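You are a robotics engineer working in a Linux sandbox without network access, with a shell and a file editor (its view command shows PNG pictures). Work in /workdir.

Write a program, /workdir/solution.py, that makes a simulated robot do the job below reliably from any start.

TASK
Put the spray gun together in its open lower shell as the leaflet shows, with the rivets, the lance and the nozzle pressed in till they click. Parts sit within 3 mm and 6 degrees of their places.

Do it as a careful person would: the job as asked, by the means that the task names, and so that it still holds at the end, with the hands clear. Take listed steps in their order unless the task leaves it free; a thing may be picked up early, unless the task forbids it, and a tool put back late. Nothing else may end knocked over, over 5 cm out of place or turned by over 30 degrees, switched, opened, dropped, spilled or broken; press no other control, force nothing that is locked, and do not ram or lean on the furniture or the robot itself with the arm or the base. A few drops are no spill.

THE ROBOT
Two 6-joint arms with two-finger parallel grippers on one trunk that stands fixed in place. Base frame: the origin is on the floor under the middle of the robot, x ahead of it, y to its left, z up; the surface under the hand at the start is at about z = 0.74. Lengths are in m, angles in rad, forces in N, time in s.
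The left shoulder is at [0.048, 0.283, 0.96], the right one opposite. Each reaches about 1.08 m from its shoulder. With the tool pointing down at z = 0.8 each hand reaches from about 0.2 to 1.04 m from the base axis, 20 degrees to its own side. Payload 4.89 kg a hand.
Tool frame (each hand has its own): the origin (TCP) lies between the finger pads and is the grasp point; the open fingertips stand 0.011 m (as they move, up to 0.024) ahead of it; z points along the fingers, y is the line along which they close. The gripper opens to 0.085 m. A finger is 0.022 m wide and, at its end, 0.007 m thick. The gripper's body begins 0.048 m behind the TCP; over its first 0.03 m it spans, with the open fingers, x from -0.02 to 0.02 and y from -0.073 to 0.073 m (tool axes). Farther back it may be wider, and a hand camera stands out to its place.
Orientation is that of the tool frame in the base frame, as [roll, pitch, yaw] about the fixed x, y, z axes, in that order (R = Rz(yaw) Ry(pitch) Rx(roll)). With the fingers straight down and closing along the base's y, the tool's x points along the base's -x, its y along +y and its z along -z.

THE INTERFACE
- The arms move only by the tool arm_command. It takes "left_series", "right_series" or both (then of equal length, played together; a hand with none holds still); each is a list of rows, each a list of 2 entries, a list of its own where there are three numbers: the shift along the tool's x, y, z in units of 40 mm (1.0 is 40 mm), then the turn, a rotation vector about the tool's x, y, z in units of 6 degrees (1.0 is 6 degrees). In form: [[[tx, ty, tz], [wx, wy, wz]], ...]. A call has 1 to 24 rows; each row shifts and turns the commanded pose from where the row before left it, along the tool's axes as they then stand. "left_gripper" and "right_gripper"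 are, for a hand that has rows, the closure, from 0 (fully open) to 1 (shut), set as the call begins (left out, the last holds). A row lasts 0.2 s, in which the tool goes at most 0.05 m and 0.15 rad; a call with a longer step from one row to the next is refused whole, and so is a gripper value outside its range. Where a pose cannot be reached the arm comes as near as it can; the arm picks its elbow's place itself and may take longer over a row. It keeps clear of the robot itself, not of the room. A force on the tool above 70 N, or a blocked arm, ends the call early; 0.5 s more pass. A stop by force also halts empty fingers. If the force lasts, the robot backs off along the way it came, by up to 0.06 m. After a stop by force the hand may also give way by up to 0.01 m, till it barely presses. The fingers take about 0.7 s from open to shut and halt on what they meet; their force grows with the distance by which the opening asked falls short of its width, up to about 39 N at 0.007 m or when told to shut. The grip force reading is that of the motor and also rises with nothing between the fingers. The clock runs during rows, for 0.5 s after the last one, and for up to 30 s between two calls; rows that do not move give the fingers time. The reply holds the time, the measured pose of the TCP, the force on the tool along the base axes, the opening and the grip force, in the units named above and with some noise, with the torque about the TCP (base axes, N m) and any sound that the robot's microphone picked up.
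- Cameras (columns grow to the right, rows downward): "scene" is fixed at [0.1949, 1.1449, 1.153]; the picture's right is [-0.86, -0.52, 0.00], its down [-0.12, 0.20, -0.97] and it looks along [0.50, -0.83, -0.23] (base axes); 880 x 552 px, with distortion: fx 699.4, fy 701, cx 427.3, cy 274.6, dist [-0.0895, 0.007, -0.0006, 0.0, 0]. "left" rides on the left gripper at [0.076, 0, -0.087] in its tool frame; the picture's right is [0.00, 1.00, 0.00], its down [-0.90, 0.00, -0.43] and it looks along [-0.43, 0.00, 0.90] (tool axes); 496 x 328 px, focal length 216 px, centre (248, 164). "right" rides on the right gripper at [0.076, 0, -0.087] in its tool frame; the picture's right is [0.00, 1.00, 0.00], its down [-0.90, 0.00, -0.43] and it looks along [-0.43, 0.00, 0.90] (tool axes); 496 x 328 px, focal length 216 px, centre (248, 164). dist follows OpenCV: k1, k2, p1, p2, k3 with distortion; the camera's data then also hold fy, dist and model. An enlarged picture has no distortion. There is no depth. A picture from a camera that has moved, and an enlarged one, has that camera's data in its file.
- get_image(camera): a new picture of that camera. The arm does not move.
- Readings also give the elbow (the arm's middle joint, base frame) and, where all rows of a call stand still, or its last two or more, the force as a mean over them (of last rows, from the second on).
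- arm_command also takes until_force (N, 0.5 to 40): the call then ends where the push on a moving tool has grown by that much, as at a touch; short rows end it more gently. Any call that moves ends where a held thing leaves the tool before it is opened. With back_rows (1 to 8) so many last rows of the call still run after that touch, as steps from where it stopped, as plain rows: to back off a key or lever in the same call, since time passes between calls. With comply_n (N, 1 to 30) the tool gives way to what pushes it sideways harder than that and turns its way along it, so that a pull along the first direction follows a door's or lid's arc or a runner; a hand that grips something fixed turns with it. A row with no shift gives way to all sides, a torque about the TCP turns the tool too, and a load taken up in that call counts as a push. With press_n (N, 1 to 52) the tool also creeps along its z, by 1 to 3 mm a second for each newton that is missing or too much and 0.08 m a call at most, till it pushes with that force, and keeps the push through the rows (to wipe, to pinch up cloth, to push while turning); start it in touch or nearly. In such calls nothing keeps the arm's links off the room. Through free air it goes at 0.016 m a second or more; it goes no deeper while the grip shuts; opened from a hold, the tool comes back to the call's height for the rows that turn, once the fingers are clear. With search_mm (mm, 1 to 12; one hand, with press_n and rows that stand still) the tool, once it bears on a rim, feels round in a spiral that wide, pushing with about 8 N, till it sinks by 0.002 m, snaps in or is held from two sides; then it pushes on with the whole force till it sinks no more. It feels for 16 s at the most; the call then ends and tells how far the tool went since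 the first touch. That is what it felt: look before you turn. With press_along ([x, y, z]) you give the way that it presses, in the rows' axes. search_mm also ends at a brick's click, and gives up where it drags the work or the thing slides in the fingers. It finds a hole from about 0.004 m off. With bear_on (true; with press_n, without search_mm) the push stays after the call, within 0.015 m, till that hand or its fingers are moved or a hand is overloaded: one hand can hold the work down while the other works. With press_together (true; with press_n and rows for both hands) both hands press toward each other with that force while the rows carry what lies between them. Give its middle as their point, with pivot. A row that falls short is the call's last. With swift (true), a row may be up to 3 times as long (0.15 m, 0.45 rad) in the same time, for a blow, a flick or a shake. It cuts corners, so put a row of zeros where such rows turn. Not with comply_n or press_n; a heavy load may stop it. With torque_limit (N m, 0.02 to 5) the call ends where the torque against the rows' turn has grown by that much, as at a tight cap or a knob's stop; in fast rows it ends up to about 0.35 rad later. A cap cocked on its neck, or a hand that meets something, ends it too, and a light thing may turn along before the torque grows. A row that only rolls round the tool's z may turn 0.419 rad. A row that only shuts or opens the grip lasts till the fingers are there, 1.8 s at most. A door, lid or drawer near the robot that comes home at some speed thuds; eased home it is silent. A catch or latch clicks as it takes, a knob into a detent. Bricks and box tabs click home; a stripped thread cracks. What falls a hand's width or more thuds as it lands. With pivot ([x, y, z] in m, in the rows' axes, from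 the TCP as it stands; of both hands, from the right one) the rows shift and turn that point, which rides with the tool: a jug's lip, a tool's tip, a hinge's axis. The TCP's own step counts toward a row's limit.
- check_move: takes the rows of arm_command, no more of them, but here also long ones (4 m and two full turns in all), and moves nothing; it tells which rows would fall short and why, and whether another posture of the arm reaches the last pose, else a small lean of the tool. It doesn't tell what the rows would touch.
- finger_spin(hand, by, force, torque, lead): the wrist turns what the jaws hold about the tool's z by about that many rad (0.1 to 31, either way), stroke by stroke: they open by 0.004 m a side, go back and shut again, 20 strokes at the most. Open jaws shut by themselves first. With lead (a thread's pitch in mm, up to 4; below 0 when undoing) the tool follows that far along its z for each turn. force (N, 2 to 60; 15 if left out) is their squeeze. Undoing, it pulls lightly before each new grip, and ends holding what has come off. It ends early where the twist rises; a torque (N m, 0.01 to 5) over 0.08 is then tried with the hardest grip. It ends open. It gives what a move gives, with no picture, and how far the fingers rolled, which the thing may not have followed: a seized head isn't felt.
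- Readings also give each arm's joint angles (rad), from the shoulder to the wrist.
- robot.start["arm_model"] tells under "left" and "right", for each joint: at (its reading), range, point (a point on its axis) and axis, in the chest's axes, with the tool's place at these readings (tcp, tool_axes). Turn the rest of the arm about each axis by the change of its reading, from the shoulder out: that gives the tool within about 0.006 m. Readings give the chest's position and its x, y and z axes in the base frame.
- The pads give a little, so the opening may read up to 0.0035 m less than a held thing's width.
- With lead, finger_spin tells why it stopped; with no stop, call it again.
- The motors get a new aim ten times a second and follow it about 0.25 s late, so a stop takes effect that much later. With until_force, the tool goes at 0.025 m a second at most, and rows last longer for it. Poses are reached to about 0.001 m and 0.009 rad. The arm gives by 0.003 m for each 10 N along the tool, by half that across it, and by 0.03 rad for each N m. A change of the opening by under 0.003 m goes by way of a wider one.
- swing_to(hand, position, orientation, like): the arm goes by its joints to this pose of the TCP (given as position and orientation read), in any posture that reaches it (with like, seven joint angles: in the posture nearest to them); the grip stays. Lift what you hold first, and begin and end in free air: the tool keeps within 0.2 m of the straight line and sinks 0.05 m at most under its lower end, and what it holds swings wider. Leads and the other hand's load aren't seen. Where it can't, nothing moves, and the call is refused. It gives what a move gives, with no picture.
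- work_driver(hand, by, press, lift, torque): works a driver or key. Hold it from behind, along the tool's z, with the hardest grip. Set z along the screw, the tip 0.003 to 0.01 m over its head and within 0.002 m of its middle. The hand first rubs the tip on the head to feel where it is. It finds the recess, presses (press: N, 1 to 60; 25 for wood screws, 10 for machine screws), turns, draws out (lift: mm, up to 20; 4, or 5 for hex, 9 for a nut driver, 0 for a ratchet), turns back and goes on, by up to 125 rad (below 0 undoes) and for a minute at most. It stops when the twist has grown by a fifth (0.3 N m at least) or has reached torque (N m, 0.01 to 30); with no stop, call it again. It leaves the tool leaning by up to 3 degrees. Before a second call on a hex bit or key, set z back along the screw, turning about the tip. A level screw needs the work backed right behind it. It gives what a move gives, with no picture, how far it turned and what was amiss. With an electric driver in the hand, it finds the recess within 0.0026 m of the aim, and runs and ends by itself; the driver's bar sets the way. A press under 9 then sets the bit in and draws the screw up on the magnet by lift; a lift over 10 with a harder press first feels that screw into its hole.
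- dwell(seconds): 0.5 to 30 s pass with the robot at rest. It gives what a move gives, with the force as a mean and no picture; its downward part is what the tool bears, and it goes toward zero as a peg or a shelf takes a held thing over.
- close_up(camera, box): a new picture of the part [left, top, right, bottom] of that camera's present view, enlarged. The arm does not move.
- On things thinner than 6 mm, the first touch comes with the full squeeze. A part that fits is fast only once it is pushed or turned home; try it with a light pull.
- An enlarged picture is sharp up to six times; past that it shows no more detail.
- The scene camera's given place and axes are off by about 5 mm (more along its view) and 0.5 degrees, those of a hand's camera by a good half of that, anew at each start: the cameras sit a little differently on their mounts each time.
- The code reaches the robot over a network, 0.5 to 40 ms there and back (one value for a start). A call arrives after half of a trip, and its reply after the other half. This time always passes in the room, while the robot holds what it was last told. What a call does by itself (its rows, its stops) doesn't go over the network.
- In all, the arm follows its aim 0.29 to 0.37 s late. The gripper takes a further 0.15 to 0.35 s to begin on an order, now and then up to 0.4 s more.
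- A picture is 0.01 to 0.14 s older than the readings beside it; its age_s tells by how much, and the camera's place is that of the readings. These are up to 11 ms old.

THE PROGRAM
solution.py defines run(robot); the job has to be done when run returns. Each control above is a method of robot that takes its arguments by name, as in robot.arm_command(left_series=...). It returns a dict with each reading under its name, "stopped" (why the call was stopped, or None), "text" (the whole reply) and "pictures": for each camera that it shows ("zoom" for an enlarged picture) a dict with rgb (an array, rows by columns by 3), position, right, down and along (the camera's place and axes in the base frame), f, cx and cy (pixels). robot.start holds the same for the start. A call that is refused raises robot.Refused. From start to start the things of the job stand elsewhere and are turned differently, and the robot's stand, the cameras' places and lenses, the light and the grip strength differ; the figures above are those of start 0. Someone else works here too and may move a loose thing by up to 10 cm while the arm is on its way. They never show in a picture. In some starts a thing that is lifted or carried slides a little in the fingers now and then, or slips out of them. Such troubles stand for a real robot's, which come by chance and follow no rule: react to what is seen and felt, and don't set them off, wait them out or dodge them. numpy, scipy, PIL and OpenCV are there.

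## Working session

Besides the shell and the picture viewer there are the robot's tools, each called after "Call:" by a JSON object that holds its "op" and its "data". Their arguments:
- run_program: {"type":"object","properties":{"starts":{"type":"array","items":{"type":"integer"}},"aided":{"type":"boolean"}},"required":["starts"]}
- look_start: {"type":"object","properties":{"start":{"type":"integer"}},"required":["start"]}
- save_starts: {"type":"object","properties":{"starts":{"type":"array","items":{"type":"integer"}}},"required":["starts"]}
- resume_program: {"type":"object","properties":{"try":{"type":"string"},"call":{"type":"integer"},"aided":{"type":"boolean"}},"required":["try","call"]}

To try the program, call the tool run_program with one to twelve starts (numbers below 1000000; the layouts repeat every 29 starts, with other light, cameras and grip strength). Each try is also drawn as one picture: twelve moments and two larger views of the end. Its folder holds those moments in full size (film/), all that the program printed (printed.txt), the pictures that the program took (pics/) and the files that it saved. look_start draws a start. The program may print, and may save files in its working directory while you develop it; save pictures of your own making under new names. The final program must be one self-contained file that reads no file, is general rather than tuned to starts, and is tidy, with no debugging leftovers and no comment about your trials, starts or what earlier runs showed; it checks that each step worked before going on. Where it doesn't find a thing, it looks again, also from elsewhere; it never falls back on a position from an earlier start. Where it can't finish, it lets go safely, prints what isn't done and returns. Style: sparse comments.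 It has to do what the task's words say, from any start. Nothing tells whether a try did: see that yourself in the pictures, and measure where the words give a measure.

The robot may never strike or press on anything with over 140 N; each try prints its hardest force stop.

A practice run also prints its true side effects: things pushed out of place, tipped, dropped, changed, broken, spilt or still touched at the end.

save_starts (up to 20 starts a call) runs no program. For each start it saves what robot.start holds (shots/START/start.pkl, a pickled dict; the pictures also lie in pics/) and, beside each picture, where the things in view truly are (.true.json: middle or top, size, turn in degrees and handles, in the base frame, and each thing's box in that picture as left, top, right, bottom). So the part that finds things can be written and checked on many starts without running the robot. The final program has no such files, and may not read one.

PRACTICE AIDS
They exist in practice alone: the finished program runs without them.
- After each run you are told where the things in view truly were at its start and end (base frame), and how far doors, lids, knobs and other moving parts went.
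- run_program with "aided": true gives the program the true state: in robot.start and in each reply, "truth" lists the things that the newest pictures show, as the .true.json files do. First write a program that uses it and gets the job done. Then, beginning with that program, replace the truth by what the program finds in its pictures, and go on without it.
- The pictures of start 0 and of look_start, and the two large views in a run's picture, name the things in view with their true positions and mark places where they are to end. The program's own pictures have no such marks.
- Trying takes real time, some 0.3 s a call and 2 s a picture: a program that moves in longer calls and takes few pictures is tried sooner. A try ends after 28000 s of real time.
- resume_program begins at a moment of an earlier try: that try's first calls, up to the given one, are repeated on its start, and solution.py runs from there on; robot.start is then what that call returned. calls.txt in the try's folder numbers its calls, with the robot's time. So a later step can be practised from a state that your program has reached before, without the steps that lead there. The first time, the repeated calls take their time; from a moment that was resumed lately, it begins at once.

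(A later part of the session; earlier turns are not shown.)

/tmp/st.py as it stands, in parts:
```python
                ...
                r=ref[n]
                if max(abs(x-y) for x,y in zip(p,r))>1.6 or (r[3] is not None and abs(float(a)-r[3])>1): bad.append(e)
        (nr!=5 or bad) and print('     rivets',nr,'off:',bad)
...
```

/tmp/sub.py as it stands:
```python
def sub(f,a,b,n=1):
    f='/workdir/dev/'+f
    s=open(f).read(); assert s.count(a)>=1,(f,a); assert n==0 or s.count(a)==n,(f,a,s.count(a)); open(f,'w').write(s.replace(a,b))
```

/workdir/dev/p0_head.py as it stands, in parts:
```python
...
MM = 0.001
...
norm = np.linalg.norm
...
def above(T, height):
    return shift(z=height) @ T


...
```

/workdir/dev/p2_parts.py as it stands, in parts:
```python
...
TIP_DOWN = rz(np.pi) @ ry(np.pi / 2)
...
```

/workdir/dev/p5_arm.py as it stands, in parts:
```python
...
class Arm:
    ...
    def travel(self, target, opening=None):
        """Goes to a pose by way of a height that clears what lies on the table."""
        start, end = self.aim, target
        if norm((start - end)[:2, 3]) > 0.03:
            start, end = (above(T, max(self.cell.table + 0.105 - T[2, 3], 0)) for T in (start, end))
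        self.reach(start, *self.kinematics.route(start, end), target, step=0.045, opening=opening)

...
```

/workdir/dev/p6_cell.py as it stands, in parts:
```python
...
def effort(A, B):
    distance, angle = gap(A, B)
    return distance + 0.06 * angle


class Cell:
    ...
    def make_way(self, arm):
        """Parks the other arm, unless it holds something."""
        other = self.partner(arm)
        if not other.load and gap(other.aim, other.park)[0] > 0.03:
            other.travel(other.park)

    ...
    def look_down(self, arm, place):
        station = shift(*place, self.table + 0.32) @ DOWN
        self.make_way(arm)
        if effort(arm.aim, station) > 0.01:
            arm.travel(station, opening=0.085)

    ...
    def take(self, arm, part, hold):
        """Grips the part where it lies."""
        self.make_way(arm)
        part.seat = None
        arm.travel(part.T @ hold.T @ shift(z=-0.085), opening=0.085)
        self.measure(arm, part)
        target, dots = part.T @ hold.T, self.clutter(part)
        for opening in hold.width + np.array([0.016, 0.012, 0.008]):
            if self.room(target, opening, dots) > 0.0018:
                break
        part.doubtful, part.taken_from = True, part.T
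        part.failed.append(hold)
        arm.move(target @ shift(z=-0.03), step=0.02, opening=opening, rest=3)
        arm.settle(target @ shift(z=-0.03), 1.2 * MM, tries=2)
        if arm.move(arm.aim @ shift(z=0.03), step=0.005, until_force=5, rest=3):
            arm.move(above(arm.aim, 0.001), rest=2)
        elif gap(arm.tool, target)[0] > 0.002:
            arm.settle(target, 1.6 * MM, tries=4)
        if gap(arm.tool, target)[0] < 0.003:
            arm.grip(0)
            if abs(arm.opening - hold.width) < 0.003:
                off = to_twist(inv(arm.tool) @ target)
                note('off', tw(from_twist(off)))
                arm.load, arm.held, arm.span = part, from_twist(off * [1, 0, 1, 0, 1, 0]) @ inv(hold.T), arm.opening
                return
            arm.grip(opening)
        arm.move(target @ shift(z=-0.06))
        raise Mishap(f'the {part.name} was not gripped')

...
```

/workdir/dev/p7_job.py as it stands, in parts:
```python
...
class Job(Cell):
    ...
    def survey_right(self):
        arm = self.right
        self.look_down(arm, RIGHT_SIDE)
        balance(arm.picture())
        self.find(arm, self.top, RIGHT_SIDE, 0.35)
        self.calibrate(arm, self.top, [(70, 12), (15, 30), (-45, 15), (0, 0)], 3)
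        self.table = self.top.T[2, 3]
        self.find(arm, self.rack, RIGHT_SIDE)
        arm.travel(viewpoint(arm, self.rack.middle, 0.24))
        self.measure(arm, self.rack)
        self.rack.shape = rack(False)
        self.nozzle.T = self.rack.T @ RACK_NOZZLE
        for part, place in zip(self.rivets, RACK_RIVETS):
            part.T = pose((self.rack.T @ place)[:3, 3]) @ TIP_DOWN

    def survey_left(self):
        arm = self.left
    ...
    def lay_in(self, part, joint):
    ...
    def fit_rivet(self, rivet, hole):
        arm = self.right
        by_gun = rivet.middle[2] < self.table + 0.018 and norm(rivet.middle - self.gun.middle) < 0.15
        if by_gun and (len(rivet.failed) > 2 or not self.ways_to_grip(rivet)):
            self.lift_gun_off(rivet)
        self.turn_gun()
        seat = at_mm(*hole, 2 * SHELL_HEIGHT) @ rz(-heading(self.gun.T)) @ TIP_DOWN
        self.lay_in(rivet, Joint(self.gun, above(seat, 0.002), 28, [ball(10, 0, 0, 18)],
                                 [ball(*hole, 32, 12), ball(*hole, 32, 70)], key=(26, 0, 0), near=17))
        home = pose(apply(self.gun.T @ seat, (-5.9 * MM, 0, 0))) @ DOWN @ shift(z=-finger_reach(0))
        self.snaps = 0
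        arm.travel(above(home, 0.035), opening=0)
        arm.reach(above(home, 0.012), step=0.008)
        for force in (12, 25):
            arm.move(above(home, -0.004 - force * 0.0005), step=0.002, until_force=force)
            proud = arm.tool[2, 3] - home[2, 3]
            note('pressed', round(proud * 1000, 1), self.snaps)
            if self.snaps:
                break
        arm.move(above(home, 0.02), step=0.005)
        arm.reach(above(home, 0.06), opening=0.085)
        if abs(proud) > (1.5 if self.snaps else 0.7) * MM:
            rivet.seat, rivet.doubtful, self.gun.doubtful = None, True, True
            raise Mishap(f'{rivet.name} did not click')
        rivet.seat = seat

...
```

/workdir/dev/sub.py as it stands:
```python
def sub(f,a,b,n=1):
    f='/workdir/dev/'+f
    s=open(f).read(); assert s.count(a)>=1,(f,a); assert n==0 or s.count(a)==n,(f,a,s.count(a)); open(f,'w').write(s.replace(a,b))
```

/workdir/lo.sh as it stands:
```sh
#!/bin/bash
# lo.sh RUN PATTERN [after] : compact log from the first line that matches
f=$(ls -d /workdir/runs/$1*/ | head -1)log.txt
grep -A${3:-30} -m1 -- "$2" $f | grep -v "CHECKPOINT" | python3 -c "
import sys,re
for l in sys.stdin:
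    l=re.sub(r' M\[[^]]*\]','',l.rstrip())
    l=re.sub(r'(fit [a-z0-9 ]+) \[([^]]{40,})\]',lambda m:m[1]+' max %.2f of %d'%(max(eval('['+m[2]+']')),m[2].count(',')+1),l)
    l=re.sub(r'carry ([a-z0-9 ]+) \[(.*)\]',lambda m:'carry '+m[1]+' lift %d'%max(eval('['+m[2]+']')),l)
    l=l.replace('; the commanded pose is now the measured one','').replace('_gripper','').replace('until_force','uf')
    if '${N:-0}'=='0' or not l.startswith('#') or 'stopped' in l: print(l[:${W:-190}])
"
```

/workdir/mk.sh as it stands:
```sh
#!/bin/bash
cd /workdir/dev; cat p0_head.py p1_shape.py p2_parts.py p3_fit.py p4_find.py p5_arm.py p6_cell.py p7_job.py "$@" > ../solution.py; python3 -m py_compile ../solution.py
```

Call:
{"op": "run_program", "data": {"starts": [107,112,113,114,115,116,117,118,119,120,121,122], "aided": true}}

```text
start 107: the program ran to its end; ended at 773 s after 513 calls; force stops 0; side effects: none; picture: runs/046_start107/film.png
truly, at the start (base frame, m): lower gun shell middle [0.823, 0.012, 0.754], turned -82.0 degrees; gun valve pipe middle [0.781, 0.297, 0.751], turned 97.0 degrees; gun trigger middle [0.758, 0.307, 0.75], turned -110.0 degrees; trigger lock middle [0.723, 0.391, 0.75], turned -125.0 degrees; top gun shell middle [0.763, -0.264, 0.748], turned -78.0 degrees; push rivet middle [0.93, -0.137, 0.76], turned 180.0 degrees; push rivet middle [0.93, -0.173, 0.76], turned 180.0 degrees; push rivet middle [0.93, -0.209, 0.76], turned 180.0 degrees; push rivet middle [0.93, -0.245, 0.76], turned 180.0 degrees; push rivet middle [0.93, -0.281, 0.76], turned 180.0 degrees; short lance middle [0.664, 0.026, 0.751], turned 24.0 degrees; lance nozzle middle [0.93, -0.338, 0.773], turned -167.0 degrees; black lead middle [0.693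, -0.436, 0.743]; black plug middle [0.78, -0.415, 0.746], turned -90.0 degrees; black plug middle [0.78, -0.457, 0.746], turned -90.0 degrees; red lead middle [0.697, -0.53, 0.743]
truly, at the end (base frame, m): lower gun shell middle [0.752, 0.046, 0.754], turned 91.0 degrees; gun valve pipe middle [0.775, 0.033, 0.756], turned -33.0 degrees; gun trigger middle [0.753, 0.056, 0.754], turned 91.0 degrees; trigger lock middle [0.814, 0.103, 0.755], turned 92.0 degrees; top gun shell middle [0.752, 0.046, 0.764], turned 91.0 degrees; push rivet middle [0.758, 0.102, 0.762], turned -179.0 degrees; push rivet middle [0.672, 0.065, 0.762], turned -179.0 degrees; push rivet middle [0.827, 0.009, 0.762], turned 179.0 degrees; push rivet middle [0.676, -0.046, 0.762], turned -101.0 degrees; push rivet middle [0.706, -0.024, 0.762], turned 180.0 degrees; short lance middle [0.693, -0.172, 0.756], turned -25.0 degrees; lance nozzle middle [0.695, -0.269, 0.756], turned 35.0 degrees; black lead middle [0.693, -0.436, 0.743]; black plug middle [0.78, -0.415, 0.746], turned -90.0 degrees; red lead middle [0.697, -0.53, 0.743]; black plug middle [0.78, -0.457, 0.746], turned -90.0 degrees
the rivet 4 slipped; trying again
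done 753.3 503

start 112: the program ran to its end; ended at 729 s after 478 calls; force stops 0; side effects: none; picture: runs/046_start112/film.png
truly, at the start (base frame, m): lower gun shell middle [0.876, 0.041, 0.754], turned -96.0 degrees; gun valve pipe middle [0.833, 0.339, 0.751], turned 100.0 degrees; gun trigger middle [0.763, 0.315, 0.75], turned -77.0 degrees; trigger lock middle [0.647, 0.298, 0.75], turned -135.0 degrees; top gun shell middle [0.769, -0.276, 0.748], turned -88.0 degrees; push rivet middle [0.93, -0.137, 0.76], turned 180.0 degrees; push rivet middle [0.93, -0.173, 0.76], turned 180.0 degrees; push rivet middle [0.93, -0.209, 0.76], turned 180.0 degrees; push rivet middle [0.93, -0.245, 0.76], turned 180.0 degrees; push rivet middle [0.93, -0.281, 0.76], turned 180.0 degrees; short lance middle [0.722, 0.083, 0.751], turned 11.0 degrees; lance nozzle middle [0.93, -0.338, 0.773], turned -167.0 degrees; black lead middle [0.693, -0.436, 0.743]; black plug middle [0.78, -0.415, 0.746], turned -90.0 degrees
truly, at the end (base frame, m): lower gun shell middle [0.749, 0.049, 0.754], turned 90.0 degrees; gun valve pipe middle [0.772, 0.035, 0.756], turned -34.0 degrees; gun trigger middle [0.751, 0.058, 0.754], turned 90.0 degrees; trigger lock middle [0.813, 0.104, 0.755], turned 91.0 degrees; top gun shell middle [0.749, 0.049, 0.764], turned 90.0 degrees; push rivet middle [0.757, 0.105, 0.762], turned 178.0 degrees; push rivet middle [0.67, 0.07, 0.762], turned 180.0 degrees; push rivet middle [0.823, 0.01, 0.762], turned -178.0 degrees; push rivet middle [0.671, -0.041, 0.762], turned 180.0 degrees; push rivet middle [0.701, -0.02, 0.762], turned 179.0 degrees; short lance middle [0.686, -0.168, 0.756], turned -13.0 degrees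; lance nozzle middle [0.685, -0.264, 0.755], turned 24.0 degrees; black lead middle [0.693, -0.436, 0.743]; black plug middle [0.78, -0.415, 0.746], turned -90.0 degrees; red lead middle [0.697, -0.53, 0.743]; black plug middle [0.78, -0.457, 0.746], turned -90.0 degrees
the lower shell was not gripped; trying again
done 712.0 470

start 113: the program ran to its end; ended at 689 s after 435 calls; force stops 0; side effects: none; picture: runs/046_start113/film.png
truly, at the start (base frame, m): lower gun shell middle [0.845, 0.052, 0.754], turned -95.0 degrees; gun valve pipe middle [0.798, 0.343, 0.751], turned 99.0 degrees; gun trigger middle [0.693, 0.328, 0.75], turned -91.0 degrees; trigger lock middle [0.808, 0.366, 0.75], turned -71.0 degrees; top gun shell middle [0.715, -0.191, 0.748], turned -91.0 degrees; push rivet middle [0.93, -0.137, 0.76], turned 180.0 degrees; push rivet middle [0.93, -0.173, 0.76], turned 180.0 degrees; push rivet middle [0.93, -0.209, 0.76], turned 180.0 degrees; push rivet middle [0.93, -0.245, 0.76], turned 180.0 degrees; push rivet middle [0.93, -0.281, 0.76], turned 180.0 degrees; short lance middle [0.69, 0.033, 0.751], turned 6.0 degrees; lance nozzle middle [0.93, -0.338, 0.773], turned -167.0 degrees; black plug middle [0.78, -0.415, 0.746], turned -90.0 degrees; black lead middle [0.693, -0.436, 0.743]; black plug middle [0.78, -0.457, 0.746], turned -90.0 degrees; red plug middle [0.784, -0.509, 0.746], turned -90.0 degrees
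truly, at the end (base frame, m): lower gun shell middle [0.748, 0.05, 0.754], turned 91.0 degrees; gun valve pipe middle [0.771, 0.036, 0.756], turned -33.0 degrees; gun trigger middle [0.75, 0.059, 0.754], turned 91.0 degrees; trigger lock middle [0.811, 0.107, 0.755], turned 92.0 degrees; top gun shell middle [0.748, 0.05, 0.764], turned 91.0 degrees; push rivet middle [0.755, 0.106, 0.762], turned -179.0 degrees; push rivet middle [0.668, 0.069, 0.762], turned -179.0 degrees; push rivet middle [0.823, 0.013, 0.762], turned -177.0 degrees; push rivet middle [0.672, -0.042, 0.762], turned 180.0 degrees; push rivet middle [0.702, -0.02, 0.762], turned 179.0 degrees; short lance middle [0.689, -0.169, 0.756], turned -12.0 degrees; lance nozzle middle [0.691, -0.264, 0.756], turned 110.0 degrees; black lead middle [0.693, -0.436, 0.743]; black plug middle [0.78, -0.415, 0.746], turned -90.0 degrees; red lead middle [0.697, -0.53, 0.743]; black plug middle [0.78, -0.457, 0.746], turned -90.0 degrees
done 671.6 427

start 114: the program ran to its end; ended at 747 s after 497 calls; force stops 0; side effects: none; picture: runs/046_start114/film.png
truly, at the start (base frame, m): lower gun shell middle [0.853, 0.022, 0.754], turned -84.0 degrees; gun valve pipe middle [0.833, 0.311, 0.751], turned 82.0 degrees; gun trigger middle [0.698, 0.32, 0.75], turned -90.0 degrees; trigger lock middle [0.714, 0.392, 0.75], turned -132.0 degrees; top gun shell middle [0.781, -0.267, 0.748], turned -89.0 degrees; push rivet middle [0.93, -0.137, 0.76], turned 180.0 degrees; push rivet middle [0.93, -0.173, 0.76], turned 180.0 degrees; push rivet middle [0.93, -0.209, 0.76], turned 180.0 degrees; push rivet middle [0.93, -0.245, 0.76], turned 180.0 degrees; push rivet middle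 [0.93, -0.281, 0.76], turned 180.0 degrees; short lance middle [0.645, 0.105, 0.751], turned 25.0 degrees; lance nozzle middle [0.93, -0.338, 0.773], turned -167.0 degrees; black lead middle [0.693, -0.436, 0.743]; black plug middle [0.78, -0.415, 0.746], turned -90.0 degrees
truly, at the end (base frame, m): lower gun shell middle [0.748, 0.049, 0.754], turned 90.0 degrees; gun valve pipe middle [0.771, 0.035, 0.756], turned -34.0 degrees; gun trigger middle [0.75, 0.059, 0.754], turned 90.0 degrees; trigger lock middle [0.812, 0.104, 0.755], turned 88.0 degrees; top gun shell middle [0.748, 0.049, 0.764], turned 90.0 degrees; push rivet middle [0.756, 0.105, 0.762], turned 176.0 degrees; push rivet middle [0.669, 0.07, 0.762], turned -180.0 degrees; push rivet middle [0.823, 0.01, 0.762], turned 179.0 degrees; push rivet middle [0.67, -0.041, 0.762], turned 177.0 degrees; push rivet middle [0.701, -0.02, 0.762], turned 180.0 degrees; short lance middle [0.685, -0.168, 0.756], turned -139.0 degrees; lance nozzle middle [0.684, -0.264, 0.756], turned 131.0 degrees; black lead middle [0.693, -0.436, 0.743]; black plug middle [0.78, -0.415, 0.746], turned -90.0 degrees; red lead middle [0.697, -0.53, 0.743]; black plug middle [0.78, -0.457, 0.746], turned -90.0 degrees
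done 727.2 487

start 115: the program ran to its end; ended at 720 s after 460 calls; force stops 0; side effects: none; picture: runs/046_start115/film.png
truly, at the start (base frame, m): lower gun shell middle [0.864, 0.056, 0.754], turned -79.0 degrees; gun valve pipe middle [0.768, 0.347, 0.751], turned 98.0 degrees; gun trigger middle [0.745, 0.299, 0.75], turned -104.0 degrees; trigger lock middle [0.773, 0.369, 0.75], turned -81.0 degrees; top gun shell middle [0.736, -0.25, 0.748], turned -76.0 degrees; push rivet middle [0.93, -0.137, 0.76], turned 180.0 degrees; push rivet middle [0.93, -0.173, 0.76], turned 180.0 degrees; push rivet middle [0.93, -0.209, 0.76], turned 180.0 degrees; push rivet middle [0.93, -0.245, 0.76], turned 180.0 degrees; push rivet middle [0.93, -0.281, 0.76], turned 180.0 degrees; short lance middle [0.698, 0.083, 0.751], turned 10.0 degrees; lance nozzle middle [0.93, -0.338, 0.773], turned -167.0 degrees; black lead middle [0.693, -0.436, 0.743]
truly, at the end (base frame, m): lower gun shell middle [0.749, 0.048, 0.754], turned 91.0 degrees; gun valve pipe middle [0.772, 0.034, 0.756], turned -33.0 degrees; gun trigger middle [0.751, 0.057, 0.754], turned 91.0 degrees; trigger lock middle [0.812, 0.104, 0.755], turned 91.0 degrees; top gun shell middle [0.749, 0.048, 0.764], turned 91.0 degrees; push rivet middle [0.756, 0.104, 0.762], turned 180.0 degrees; push rivet middle [0.67, 0.067, 0.762], turned 150.0 degrees; push rivet middle [0.824, 0.01, 0.762], turned 151.0 degrees; push rivet middle [0.673, -0.044, 0.762], turned 180.0 degrees; push rivet middle [0.702, -0.022, 0.762], turned 178.0 degrees; short lance middle [0.689, -0.171, 0.756], turned -163.0 degrees; lance nozzle middle [0.69, -0.266, 0.756], turned 111.0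 degrees; black lead middle [0.693, -0.436, 0.743]; black plug middle [0.78, -0.415, 0.746], turned -90.0 degrees; red lead middle [0.697, -0.53, 0.743]; black plug middle [0.78, -0.457, 0.746], turned -90.0 degrees
done 702.4 452

start 116: the program ran to its end; ended at 654 s after 415 calls; force stops 0; side effects: none; picture: runs/046_start116/film.png
truly, at the start (base frame, m): lower gun shell middle [0.848, 0.013, 0.754], turned -90.0 degrees; gun valve pipe middle [0.789, 0.301, 0.751], turned 130.0 degrees; gun trigger middle [0.775, 0.255, 0.75], turned -80.0 degrees; trigger lock middle [0.76, 0.428, 0.75], turned -71.0 degrees; top gun shell middle [0.788, -0.272, 0.748], turned -91.0 degrees; push rivet middle [0.93, -0.137, 0.76], turned 180.0 degrees; push rivet middle [0.93, -0.173, 0.76], turned 180.0 degrees; push rivet middle [0.93, -0.209, 0.76], turned 180.0 degrees; push rivet middle [0.93, -0.245, 0.76], turned 180.0 degrees; push rivet middle [0.93, -0.281, 0.76], turned 180.0 degrees; short lance middle [0.638, 0.007, 0.751], turned 20.0 degrees; lance nozzle middle [0.93, -0.338, 0.773], turned -167.0 degrees; black lead middle [0.693, -0.436, 0.743]
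truly, at the end (base frame, m): lower gun shell middle [0.751, 0.052, 0.754], turned 90.0 degrees; gun valve pipe middle [0.774, 0.038, 0.756], turned -34.0 degrees; gun trigger middle [0.752, 0.062, 0.754], turned 91.0 degrees; trigger lock middle [0.814, 0.108, 0.755], turned 91.0 degrees; top gun shell middle [0.751, 0.052, 0.764], turned 90.0 degrees; push rivet middle [0.758, 0.108, 0.762], turned 180.0 degrees; push rivet middle [0.671, 0.072, 0.762], turned 179.0 degrees; push rivet middle [0.825, 0.014, 0.762], turned 180.0 degrees; push rivet middle [0.674, -0.039, 0.762], turned 179.0 degrees; push rivet middle [0.704, -0.018, 0.762], turned 179.0 degrees; short lance middle [0.689, -0.166, 0.756], turned -172.0 degrees; lance nozzle middle [0.69, -0.262, 0.756], turned 88.0 degrees; black lead middle [0.693, -0.436, 0.743]; black plug middle [0.78, -0.415, 0.746], turned -90.0 degrees; red lead middle [0.697, -0.53, 0.743]; black plug middle [0.78, -0.457, 0.746], turned -90.0 degrees
done 637.3 407

start 117: the program ran to its end; ended at 687 s after 437 calls; force stops 0; side effects: none; picture: runs/046_start117/film.png
truly, at the start (base frame, m): lower gun shell middle [0.815, 0.02, 0.754], turned -102.0 degrees; gun valve pipe middle [0.769, 0.322, 0.751], turned 97.0 degrees; gun trigger middle [0.683, 0.18, 0.75], turned -99.0 degrees; trigger lock middle [0.791, 0.324, 0.75], turned -113.0 degrees; top gun shell middle [0.768, -0.231, 0.748], turned -89.0 degrees; push rivet middle [0.93, -0.137, 0.76], turned 180.0 degrees; push rivet middle [0.93, -0.173, 0.76], turned 180.0 degrees; push rivet middle [0.93, -0.209, 0.76], turned 180.0 degrees; push rivet middle [0.93, -0.245, 0.76], turned 180.0 degrees; push rivet middle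 [0.93, -0.281, 0.76], turned 180.0 degrees; short lance middle [0.665, 0.047, 0.751], turned 20.0 degrees; lance nozzle middle [0.93, -0.338, 0.773], turned -167.0 degrees; black lead middle [0.693, -0.436, 0.743]; black plug middle [0.78, -0.415, 0.746], turned -90.0 degrees; black plug middle [0.78, -0.457, 0.746], turned -90.0 degrees; red lead middle [0.697, -0.53, 0.743]
truly, at the end (base frame, m): lower gun shell middle [0.746, 0.048, 0.754], turned 89.0 degrees; gun valve pipe middle [0.769, 0.033, 0.756], turned -34.0 degrees; gun trigger middle [0.748, 0.058, 0.754], turned 90.0 degrees; trigger lock middle [0.81, 0.103, 0.755], turned 90.0 degrees; top gun shell middle [0.746, 0.048, 0.764], turned 90.0 degrees; push rivet middle [0.754, 0.104, 0.762], turned 145.0 degrees; push rivet middle [0.667, 0.069, 0.762], turned 165.0 degrees; push rivet middle [0.82, 0.009, 0.762], turned -179.0 degrees; push rivet middle [0.668, -0.042, 0.762], turned 179.0 degrees; push rivet middle [0.698, -0.021, 0.762], turned -178.0 degrees; short lance middle [0.682, -0.169, 0.756], turned -20.0 degrees; lance nozzle middle [0.681, -0.265, 0.756], turned 99.0 degrees; black lead middle [0.693, -0.436, 0.743]; black plug middle [0.78, -0.415, 0.746], turned -90.0 degrees; red lead middle [0.697, -0.53, 0.743]; black plug middle [0.78, -0.457, 0.746], turned -90.0 degrees
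done 668.3 428

start 118: the program ran to its end; ended at 762 s after 500 calls; force stops 0; side effects: none; picture: runs/046_start118/film.png
truly, at the start (base frame, m): lower gun shell middle [0.822, 0.034, 0.754], turned -93.0 degrees; gun valve pipe middle [0.754, 0.344, 0.751], turned 97.0 degrees; gun trigger middle [0.818, 0.19, 0.75], turned -80.0 degrees; trigger lock middle [0.677, 0.373, 0.75], turned -88.0 degrees; top gun shell middle [0.723, -0.236, 0.748], turned -95.0 degrees; push rivet middle [0.93, -0.137, 0.76], turned 180.0 degrees; push rivet middle [0.93, -0.173, 0.76], turned 180.0 degrees; push rivet middle [0.93, -0.209, 0.76], turned 180.0 degrees; push rivet middle [0.93, -0.245, 0.76], turned 180.0 degrees; push rivet middle [0.93, -0.281, 0.76], turned 180.0 degrees; short lance middle [0.67, 0.059, 0.751], turned 6.0 degrees; lance nozzle middle [0.93, -0.338, 0.773], turned -167.0 degrees; black lead middle [0.693, -0.436, 0.743]
truly, at the end (base frame, m): lower gun shell middle [0.746, 0.046, 0.754], turned 89.0 degrees; gun valve pipe middle [0.768, 0.031, 0.756], turned -35.0 degrees; gun trigger middle [0.748, 0.055, 0.754], turned 89.0 degrees; trigger lock middle [0.81, 0.101, 0.755], turned 89.0 degrees; top gun shell middle [0.746, 0.046, 0.764], turned 89.0 degrees; push rivet middle [0.754, 0.102, 0.762], turned -178.0 degrees; push rivet middle [0.667, 0.068, 0.762], turned 159.0 degrees; push rivet middle [0.819, 0.006, 0.762], turned 179.0 degrees; push rivet middle [0.667, -0.043, 0.762], turned 179.0 degrees; push rivet middle [0.697, -0.023, 0.762], turned 178.0 degrees; short lance middle [0.68, -0.171, 0.756], turned -16.0 degrees; lance nozzle middle [0.679, -0.267, 0.756], turned 118.0 degrees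; black lead middle [0.693, -0.436, 0.743]; black plug middle [0.78, -0.415, 0.746], turned -90.0 degrees; red lead middle [0.697, -0.53, 0.743]; black plug middle [0.78, -0.457, 0.746], turned -90.0 degrees
the valve pipe was not gripped; trying again
done 743.3 491

start 119: the program ran to its end; ended at 456 s after 296 calls; force stops 0; side effects: none; picture: runs/046_start119/film.png
truly, at the start (base frame, m): lower gun shell middle [0.898, 0.009, 0.754], turned -92.0 degrees; gun valve pipe middle [0.818, 0.294, 0.751], turned 106.0 degrees; gun trigger middle [0.824, 0.259, 0.75], turned -54.0 degrees; trigger lock middle [0.636, 0.326, 0.75], turned -121.0 degrees; top gun shell middle [0.722, -0.269, 0.748], turned -86.0 degrees; push rivet middle [0.93, -0.137, 0.76], turned 180.0 degrees; push rivet middle [0.93, -0.173, 0.76], turned 180.0 degrees; push rivet middle [0.93, -0.209, 0.76], turned 180.0 degrees; push rivet middle [0.93, -0.245, 0.76], turned 180.0 degrees; push rivet middle [0.93, -0.281, 0.76], turned 180.0 degrees; short lance middle [0.667, 0.013, 0.751], turned -14.0 degrees; lance nozzle middle [0.93, -0.338, 0.773], turned -167.0 degrees
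truly, at the end (base frame, m): lower gun shell middle [0.747, 0.05, 0.754], turned 90.0 degrees; gun valve pipe middle [0.77, 0.037, 0.756], turned -22.0 degrees; gun trigger middle [0.748, 0.061, 0.754], turned 92.0 degrees; trigger lock middle [0.81, 0.106, 0.755], turned 91.0 degrees; top gun shell middle [0.747, 0.05, 0.764], turned 90.0 degrees; push rivet middle [0.754, 0.106, 0.762], turned -180.0 degrees; push rivet middle [0.667, 0.07, 0.762], turned 180.0 degrees; push rivet middle [0.93, -0.209, 0.76], turned 180.0 degrees; push rivet middle [0.93, -0.245, 0.76], turned 180.0 degrees; push rivet middle [0.93, -0.281, 0.76], turned 180.0 degrees; short lance middle [0.701, -0.161, 0.751], turned -60.0 degrees; lance nozzle middle [0.93, -0.338, 0.773], turned -167.0 degrees; black lead middle [0.693, -0.436, 0.743]; black plug middle [0.78, -0.415, 0.746], turned -90.0 degrees; red lead middle [0.697, -0.53, 0.743]; black plug middle [0.78, -0.457, 0.746], turned -90.0 degrees
rivet 2 did not click; trying again
the right hand did not arrive; trying again
the right hand did not arrive; trying again
the right hand did not arrive; trying again
the right hand did not arrive; trying again
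the right hand did not arrive; trying again
the right hand did not arrive; trying again
the right hand did not arrive; trying again
trouble 7 pressing in rivet 2 Trouble('too much went wrong')

start 120: the program ran to its end; ended at 753 s after 487 calls; force stops 0; side effects: none; picture: runs/046_start120/film.png
truly, at the start (base frame, m): lower gun shell middle [0.821, 0.031, 0.754], turned -95.0 degrees; gun valve pipe middle [0.833, 0.351, 0.751], turned 120.0 degrees; gun trigger middle [0.744, 0.264, 0.75], turned -68.0 degrees; trigger lock middle [0.659, 0.292, 0.75], turned -99.0 degrees; top gun shell middle [0.771, -0.237, 0.748], turned -94.0 degrees; push rivet middle [0.93, -0.137, 0.76], turned 180.0 degrees; push rivet middle [0.93, -0.173, 0.76], turned 180.0 degrees; push rivet middle [0.93, -0.209, 0.76], turned 180.0 degrees; push rivet middle [0.93, -0.245, 0.76], turned 180.0 degrees; push rivet middle [0.93, -0.281, 0.76], turned 180.0 degrees; short lance middle [0.657, -0.013, 0.751], turned 29.0 degrees; lance nozzle middle [0.93, -0.338, 0.773], turned -167.0 degrees; black lead middle [0.693, -0.436, 0.743]; black plug middle [0.78, -0.415, 0.746], turned -90.0 degrees; black plug middle [0.78, -0.457, 0.746], turned -90.0 degrees; red lead middle [0.697, -0.53, 0.743]
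truly, at the end (base frame, m): lower gun shell middle [0.744, 0.048, 0.754], turned 89.0 degrees; gun valve pipe middle [0.767, 0.033, 0.756], turned -34.0 degrees; gun trigger middle [0.746, 0.057, 0.754], turned 90.0 degrees; trigger lock middle [0.808, 0.103, 0.755], turned 90.0 degrees; top gun shell middle [0.744, 0.048, 0.764], turned 90.0 degrees; push rivet middle [0.752, 0.103, 0.762], turned 179.0 degrees; push rivet middle [0.665, 0.069, 0.762], turned -162.0 degrees; push rivet middle [0.818, 0.008, 0.762], turned 179.0 degrees; push rivet middle [0.666, -0.042, 0.762], turned -168.0 degrees; push rivet middle [0.696, -0.022, 0.762], turned -152.0 degrees; short lance middle [0.68, -0.169, 0.756], turned -50.0 degrees; lance nozzle middle [0.68, -0.266, 0.756], turned 48.0 degrees; black lead middle [0.693, -0.436, 0.743]; black plug middle [0.78, -0.415, 0.746], turned -90.0 degrees; red lead middle [0.697, -0.53, 0.743]; black plug middle [0.78, -0.457, 0.746], turned -90.0 degrees
the rivet 4 slipped; trying again
done 735.9 479

start 121: the program ran to its end; ended at 721 s after 462 calls; force stops 0; side effects: none; picture: runs/046_start121/film.png
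truly, at the start (base frame, m): lower gun shell middle [0.878, 0.014, 0.754], turned -96.0 degrees; gun valve pipe middle [0.837, 0.303, 0.751], turned 126.0 degrees; gun trigger middle [0.725, 0.221, 0.75], turned -66.0 degrees; trigger lock middle [0.685, 0.395, 0.75], turned -83.0 degrees; top gun shell middle [0.746, -0.269, 0.748], turned -98.0 degrees; push rivet middle [0.93, -0.137, 0.76], turned 180.0 degrees; push rivet middle [0.93, -0.173, 0.76], turned 180.0 degrees; push rivet middle [0.93, -0.209, 0.76], turned 180.0 degrees; push rivet middle [0.93, -0.245, 0.76], turned 180.0 degrees; push rivet middle [0.93, -0.281, 0.76], turned 180.0 degrees; short lance middle [0.722, 0.03, 0.751], turned 17.0 degrees; lance nozzle middle [0.93, -0.338, 0.773], turned -167.0 degrees; black lead middle [0.693, -0.436, 0.743]; black plug middle [0.78, -0.415, 0.746], turned -90.0 degrees; black plug middle [0.78, -0.457, 0.746], turned -90.0 degrees; red lead middle [0.697, -0.53, 0.743]
truly, at the end (base frame, m): lower gun shell middle [0.75, 0.048, 0.754], turned 91.0 degrees; gun valve pipe middle [0.773, 0.034, 0.756], turned -32.0 degrees; gun trigger middle [0.751, 0.058, 0.754], turned 92.0 degrees; trigger lock middle [0.812, 0.105, 0.755], turned 91.0 degrees; top gun shell middle [0.75, 0.048, 0.764], turned 92.0 degrees; push rivet middle [0.756, 0.104, 0.762], turned -177.0 degrees; push rivet middle [0.67, 0.066, 0.762], turned -179.0 degrees; push rivet middle [0.825, 0.011, 0.762], turned 179.0 degrees; push rivet middle [0.675, -0.044, 0.762], turned 179.0 degrees; push rivet middle [0.704, -0.023, 0.762], turned 178.0 degrees; short lance middle [0.693, -0.171, 0.756], turned -2.0 degrees; lance nozzle middle [0.696, -0.267, 0.756], turned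 105.0 degrees; black lead middle [0.693, -0.436, 0.743]; black plug middle [0.78, -0.415, 0.746], turned -90.0 degrees; red lead middle [0.697, -0.53, 0.743]; black plug middle [0.78, -0.457, 0.746], turned -90.0 degrees
done 702.9 453

start 122: the program ran to its end; ended at 834 s after 533 calls; force stops 0; side effects: none; picture: runs/046_start122/film.png
truly, at the start (base frame, m): lower gun shell middle [0.885, 0.026, 0.754], turned -93.0 degrees; gun valve pipe middle [0.781, 0.289, 0.751], turned 96.0 degrees; gun trigger middle [0.801, 0.266, 0.75], turned -71.0 degrees; trigger lock middle [0.657, 0.344, 0.75], turned -131.0 degrees; top gun shell middle [0.782, -0.247, 0.748], turned -92.0 degrees; push rivet middle [0.93, -0.137, 0.76], turned 180.0 degrees; push rivet middle [0.93, -0.173, 0.76], turned 180.0 degrees; push rivet middle [0.93, -0.209, 0.76], turned 180.0 degrees; push rivet middle [0.93, -0.245, 0.76], turned 180.0 degrees; push rivet middle [0.93, -0.281, 0.76], turned 180.0 degrees; short lance middle [0.662, -0.01, 0.751], turned 30.0 degrees; lance nozzle middle [0.93, -0.338, 0.773], turned -167.0 degrees; black lead middle [0.693, -0.436, 0.743]; black plug middle [0.78, -0.415, 0.746], turned -90.0 degrees; black plug middle [0.78, -0.457, 0.746], turned -90.0 degrees; red lead middle [0.697, -0.53, 0.743]
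truly, at the end (base frame, m): lower gun shell middle [0.747, 0.047, 0.754], turned 90.0 degrees; gun valve pipe middle [0.77, 0.032, 0.756], turned -34.0 degrees; gun trigger middle [0.749, 0.056, 0.754], turned 90.0 degrees; trigger lock middle [0.812, 0.102, 0.755], turned 91.0 degrees; top gun shell middle [0.747, 0.047, 0.764], turned 90.0 degrees; push rivet middle [0.755, 0.103, 0.762], turned 179.0 degrees; push rivet middle [0.668, 0.068, 0.762], turned 167.0 degrees; push rivet middle [0.822, 0.008, 0.762], turned 179.0 degrees; push rivet middle [0.669, -0.043, 0.762], turned 179.0 degrees; push rivet middle [0.7, -0.022, 0.762], turned -180.0 degrees; short lance middle [0.684, -0.171, 0.756], turned 0.0 degrees; lance nozzle middle [0.683, -0.266, 0.756], turned 40.0 degrees; black lead middle [0.693, -0.436, 0.743]; black plug middle [0.78, -0.415, 0.746], turned -90.0 degrees; red lead middle [0.697, -0.53, 0.743]; black plug middle [0.78, -0.457, 0.746], turned -90.0 degrees
the trigger was not gripped; trying again
the lance slipped; trying again
the rivet 2 slipped; trying again
done 816.6 525
```

```bash
cd /workdir; python3 /tmp/st.py 046 | cut -c1-420
```

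```text
046_start107 Fmax 14.4 | trial1 trigger lock 1.63>1.69 ; trigger lock@22.8 ; trial1 rivet 1 1.71>1.78 ; rivet 2@24.1 ; rivet 2@23.6 ; trial1 rivet 3 1.52>1.69 ; MISHAP the rivet 4 slipped ; rivet 4@7.4
046_start112 Fmax 13.4 | MISHAP the lower shell was not gripped ; trial1 rivet 3 1.66>1.72
     rivets 5 off: ['nozzle -313,64,15 -66']
046_start113 Fmax 13.8 | trial1 trigger lock 1.61>1.70 ; trigger lock@21.2 ; trial1 rivet 2 1.59>1.76 ; rivet 2@24.0 ; trial1 rivet 3 1.57>1.64
046_start114 Fmax 8.5 | trial1 trigger lock 1.61>1.67 ; trigger lock@2.7 ; trial1 rivet 3 1.38>1.65 ; trial1 rivet 4 1.23>1.41 ; rivet 4@24.2
     rivets 5 off: ['lock 55,-64,15 -2', 'nozzle -313,64,16 40']
046_start115 Fmax 14.1 | trial1 trigger lock 1.57>1.70 ; trial1 rivet 2 1.55>1.68 ; lance@8.9 ; trial1 lance 1.03>1.59
     rivets 5 off: ['lance -218,64,16 105', 'nozzle -313,64,16 20']
046_start116 Fmax 9.2 | trial1 rivet 2 1.51>1.69 ; trial1 rivet 3 1.42>1.67 ; trial1 rivet 5 1.73>1.81
046_start117 Fmax 16.0 | 
     rivets 5 off: ['lance -218,60,16 -109', 'nozzle -314,60,16 9']
046_start118 Fmax 15.1 | MISHAP the valve pipe was not gripped ; trial1 trigger lock 1.55>1.71 ; trigger lock@21.5 ; trigger lock@21.7 ; trial1 rivet 1 1.81>1.89 ; trial1 rivet 3 1.72>1.79
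046_start119 Fmax 5.3 | MISHAP rivet 2 did not click ; MISHAP the right hand did not arrive ; MISHAP the right hand did not arrive ; MISHAP the right hand did not arrive ; MISHAP the right hand did not arrive ; MISHAP the right hand did not arrive ; MISHAP the right hand did not arrive ; MISHAP the right hand did not arrive ; TROUBLE pressing in rivet 2 too much went wro
     rivets 5 off: ['pipe -13,-23,16 -112', 'trigger 11,-1,14 2', 'rivet -259,-183,20 90', 'rivet -295,-183,20 90', 'rivet -331,-183,20 90', 'lance -211,46,11 -150', 'nozzle -388,-183,33 103']
046_start120 Fmax 13.1 | trial1 trigger lock 1.62>1.68 ; SLID top shell [-1.11, 0.25, 3.4, 0.31, 0.5, 0.16] ; top shell@8.1 ; MISHAP the rivet 4 slipped ; trial1 rivet 4 1.63>1.71 ; seated rivet 5 [0.43, 0.87]
     rivets 5 off: ['lance -218,60,16 -139', 'nozzle -315,59,16 -40']
046_start121 Fmax 14.0 | trial1 valve pipe 1.66>1.73 ; trial1 trigger lock 1.62>1.68 ; SLID top shell [-4.0, 0.19, 3.44, 0.58, -1.08, -0.02] ; rivet 2@23.8 ; trial1 rivet 5 1.62>1.75
     rivets 5 off: ['nozzle -314,59,16 13']
046_start122 Fmax 14.3 | MISHAP the trigger was not gripped ; MISHAP the lance slipped ; trial1 rivet 1 1.76>1.81 ; MISHAP the rivet 2 slipped ; trial1 rivet 5 1.61>1.76
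     rivets 5 off: ['nozzle -313,64,16 -49']
```

```bash
cd /workdir; W=260 ./lo.sh 046_start119 'in rivet 2' 34; grep -h pressed runs/04[56]*/log.txt | awk '{print $2,$3}' | sort | uniq -c | sort -k2,2n | awk '{printf "%s:%s x%s  ",$2,$3,$1}'
```

```text
   in rivet 2 2.7 [-2.71, 0.28, 0.75, -0.05, 0.11, 0.1]
#263 t400.3 r n7 {'right': 0.76} p[664.5, 70.0, 797.8] F[0.0, 0.3, 0.5] w20.2 g0
#264 t401.8 r n4 {} p[660.8, 70.2, 821.6] F[0.4, 0.2, -0.1] w20.2 g0
#265 t403.8 r n7 {'right': 0.0} p[652.7, 70.4, 871.2] F[0.7, 0.3, 0.0] w84.8 g0
   seated rivet 2 [0.86 0.84] [-0.0, 0.25, 0.58, -0.03, 0.0, -0.0]
#268 t405.9 r n6 {'right': 1.0} p[667.3, 70.8, 835.3] F[-0.2, 0.2, -0.5] w0.1 g33
#269 t407.9 r n7 {} p[668.2, 70.3, 812.1] F[-0.3, 0.6, -0.5] w0.1 g33
#270 t410.4 r n11 {'uf': 12} p[668.1, 70.5, 802.3] F[-0.1, -0.2, 1.7] w0.1 g34 heard: snap| stopped in row 10 (right hand): |
   pressed 1.6 1
#271 t411.9 r n4 {} p[667.4, 69.9, 819.7] F[0.1, 0.2, 0.4] w0.1 g33
#272 t413.5 r n5 {'right': 0.0} p[667.9, 69.5, 860.0] F[0.6, 0.2, 0.1] w85.2 g0
   MISHAP rivet 2 did not click
#273 t415.4 r n6 {'right': 0.0} p[714.2, 11.8, 855.5] F[0.1, -0.5, 0.4] w85.2 g0
#275 t417.5 r n7 {'right': 0.0} p[713.7, 131.6, 856.7] F[-0.4, -0.1, -0.7] w85.2 g0
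   fit rivet 2 max 0.66 of 12 [666.81 69.77 771.54 yaw -147.41 tilt -57.29 0.16] [1.26, 0.22, 0.54, -0.37, -0.26, 0.16]
#277 t422.6 r n16 {} p[579.3, -360.9, 979.0] F[-0.2, 0.6, 0.6] w85.2 g0
#278 t426.1 l n14 {'left': 0.0} p[782.2, -9.0, 939.7] F[0.1, -0.4, 0.2] w85.1 g0
#280 t428.1 l n7 {'left': 0.0} p[783.7, 110.9, 940.0] F[-0.6, -0.2, 0.5] w85.1 g0
   fit gun [0.81, 0.81, 0.18, 0.19] [746.26 50.07 738.79 yaw 90.13 tilt -0.00 -0.00] [-0.29, 0.86, 0.0, 0.0, 0.0, -0.1]
#282 t432.0 r n16 {'right': 1.0} p[666.5, 64.8, 845.2] F[0.3, 0.1, 0.8] w0.0 g36 right hand out of reach, approached as far as the arm can: row 11 (row 11: the arm would meet the other arm; short by 0.005 m and 0.0 rad)|
   MISHAP the right hand did not arrive
#283 t432.9 r n5 {'right': 1.0} p[666.5, 64.6, 845.3] F[-0.4, -0.7, -0.3] w0.0 g36 right hand out of reach, approached as far as the arm can: row 1 (row 1: the arm would meet the other arm; short by 0.011 m and 0.0 rad)|
   MISHAP the right hand did not arrive
#284 t433.7 r n5 {'right': 1.0} p[666.5, 64.6, 845.3] F[0.0, 0.0, 0.6] w0.0 g35 right hand out of reach, approached as far as the arm can: row 1 (row 1: the arm would meet the other arm; short by 0.011 m and 0.0 rad)|
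   MISHAP the right hand did not arrive
#285 t434.6 r n5 {'right': 1.0} p[666.5, 64.6, 845.2] F[-0.6, 0.3, -0.5] w0.0 g36 right hand out of reach, approached as far as the arm can: row 1 (row 1: the arm would meet the other arm; short by 0.011 m and 0.0 rad)|
   MISHAP the right hand did not arrive
#286 t435.4 r n5 {'right': 1.0} p[666.5, 64.6, 845.2] F[0.0, 0.2, 0.8] w0.0 g36 right hand out of reach, approached as far as the arm can: row 1 (row 1: the arm would meet the other arm; short by 0.011 m and 0.0 rad)|
   MISHAP the right hand did not arrive
-0.2:1 x1  -0.1:1 x11  0.0:1 x2  -0.0:1 x3  0.1:1 x8  0.2:0 x2  0.2:1 x18  0.3:1 x12  0.4:0 x2  0.4:1 x9  0.5:1 x7  0.6:1 x14  0.7:1 x8  0.8:1 x9  0.9:1 x1  1.0:1 x1  1.2:1 x2  1.3:1 x1  1.4:1 x2  1.6:1 x1  
```

```bash
cd /workdir; cat > /tmp/e1.py <<'E'
exec(open('/tmp/sub.py').read())
sub('p5_arm.py', '''        start, end = self.aim, target
        if norm(''', '''        if target is not self.park:
            self.cell.make_way(self)
        start, end = self.aim, target
        if norm(''')
sub('p6_cell.py', '''        self.make_way(arm)
        if effort(arm.aim, station) > 0.01:''', '''        if effort(arm.aim, station) > 0.01:''')
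sub('p6_cell.py', '''        self.make_way(arm)
        part.seat = None
''', '''        part.seat = None
''')
sub('p7_job.py', '''        self.make_way(arm)
''', '', 2)
sub('p7_job.py', "if abs(proud) > (1.5 if self.snaps else 0.7) * MM:", "if abs(proud) > (3 if self.snaps else 1.7) * MM:")
E
python3 /tmp/e1.py; grep -n make_way dev/p[5-8]_[acjr]*.py | grep -v p6_job; grep -B12 -A3 -h 'pressed 0.[24] 0' runs/045*/log.txt runs/046*/log.txt | grep 'in rivet\|snap\|pressed' | cut -c1-170; for r in 107 120; do N=1 W=130 ./lo.sh 046_start$r 'MISHAP the rivet' 12; done; grep -B4 -h 'MISHAP the rivet' runs/046*/log.txt | cut -c1-90; ./mk.sh x_dev.py e9.py
```

```text
dev/p5_arm.py:130:            self.cell.make_way(self)
dev/p6_cell.py:152:    def make_way(self, arm):
dev/p6_cell.py:251:        self.make_way(arm)
   in rivet 5 -1.0 [1.0, -0.14, -0.99, 0.28, -0.09, -0.04]
#375 t565.1 r n7 {'right_gripper': 0.76} p[699.8, -19.6, 796.3] F[0.1, -0.5, 1.2] M[0.0, 0.05, 0.0] w20.4 g0 heard: snap|
   pressed 0.4 0
   pressed 0.4 0
#332 t509.2 r n12 {'until_force': 6} p[667.1, 69.2, 797.1] F[-1.3, -1.5, 2.2] M[0.0, 0.0, -0.01] w12.3 g20 heard: snap|
   in rivet 2 -1.1 [1.12, 0.03, 0.34, 0.03, -0.18, -0.06]
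   pressed 0.2 0
   pressed 0.2 0
   MISHAP the rivet 4 slipped
   fit rivet 4 max 0.00 of 8 [749.19 -101.39 793.44 yaw 90.20 tilt -57.30 -0.09] [0.0, -0.67, 0.06, -0.0, -0.0, 0.0]
   guesses rivet 4 [(0.7, '[814.49 -161.48 746.57 yaw 130.00 tilt -8.27 0.00]'), (0.62, '[802.40 -145.15 746.57 yaw -60.00 tilt -8
   fit rivet 4 max 0.68 of 12 [816.41 -164.15 746.57 yaw 126.79 tilt -8.27 -0.00] [46.77, 62.27, -67.06, 43.77, -75.27, -37.73]
   choose rivet 4 [99.   99.   99.   99.    7.    0.32  0.  ]
   MISHAP the rivet 4 slipped
   fit rivet 4 max 0.00 of 8 [725.20 -85.52 796.20 yaw -163.18 tilt -57.30 0.03] [0.0, -0.4, 0.19, 0.0, -0.0, -0.0]
   guesses rivet 4 [(0.65, '[784.49 -130.74 745.83 yaw 160.00 tilt -8.27 0.00]'), (0.52, '[681.38 -89.13 772.83 yaw 90.00 tilt -8.
   fit rivet 4 max 0.79 of 12 [776.27 -126.04 765.59 yaw -131.18 tilt -57.30 0.00] [30.52, 40.38, -50.71, 0.24, 0.11, -0.03]
   choose rivet 4 [0.   0.   0.   0.   0.   0.   1.53]
   off [-0.65, -0.09, 0.26, 0.09, -0.11, -0.2]
   carry rivet 4 [32, 32, 31, 30, 25, 17, 15, 14, 12, 11, 9, 8, 6, 5, 3, 2, 0, 0, 0, 13, 1
#346 t502.4 r n7 {'until_force': 15} p[931.0, -245.9, 823.9] F[-0.5, -0.8, -0.4] M[-0.03, 
#347 t506.5 r n24 {} p[748.6, -102.1, 816.7] F[1.0, -0.5, -0.6] M[0.05, 0.08, -0.01] w0.0 
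   MISHAP the rivet 4 slipped
--
   off [1.26, 0.17, -0.09, 0.03, 0.0, -0.01]
   carry rivet 4 [30, 30, 29, 28, 16, 15, 13, 12, 11, 9, 8, 6, 5, 4, 2, 1, 0, 0, 0, 13, 13
#325 t490.3 r n7 {'until_force': 15} p[930.5, -245.5, 822.3] F[-0.3, -0.3, -1.1] M[0.02, 0
#326 t494.8 r n24 {} p[726.7, -85.9, 819.1] F[0.0, 0.5, -1.1] M[-0.02, -0.03, -0.01] w0.0 
   MISHAP the rivet 4 slipped
--
   off [-0.06, 0.52, -0.5, -0.2, -0.09, 0.06]
   carry rivet 2 [28, 28, 27, 26, 25, 13, 12, 11, 10, 8, 7, 6, 5, 3, 2, 18, 18, 18, 17, 16
#301 t460.6 r n6 {'until_force': 15} p[927.8, -174.4, 821.0] F[0.1, 0.1, 0.1] M[-0.01, 0.0
#302 t463.2 r n24 {} p[833.0, -85.7, 811.2] F[1.6, -0.8, -1.2] M[0.07, 0.09, 0.0] w0.0 g16
   MISHAP the rivet 2 slipped
```

```bash
cd /workdir; cat > /tmp/e1.py <<'E'
exec(open('/tmp/sub.py').read())
sub('p7_job.py', '''        self.snaps = 0
        arm.travel(above(home, 0.035), opening=0)''', '''        arm.travel(above(home, 0.035), opening=0)''')
sub('p7_job.py', '''@ TIP_DOWN
        self.lay_in(rivet''', '''@ TIP_DOWN
        self.snaps = 0
        self.lay_in(rivet''')
E
python3 /tmp/e1.py; ./mk.sh x_dev.py e9.py; sed -i 's/low.append(f.trial{g.index(l)} .*/pass/; s/if max(abs(x-y) for x,y in zip(p,r))>1.6 or (r\[3\] is not None and abs(float(a)-r\[3\])>1)/if max(abs(x-y) for x,y in zip(p,r))>(3.1 if r[3] is None else 1.6) or (r[3]==0 and abs(float(a))>2)/' /tmp/st.py; cp /tmp/st.py dev/st.py; python3 /tmp/st.py 046_start115
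```

```text
046_start115 Fmax 14.1 | lance@8.9
```

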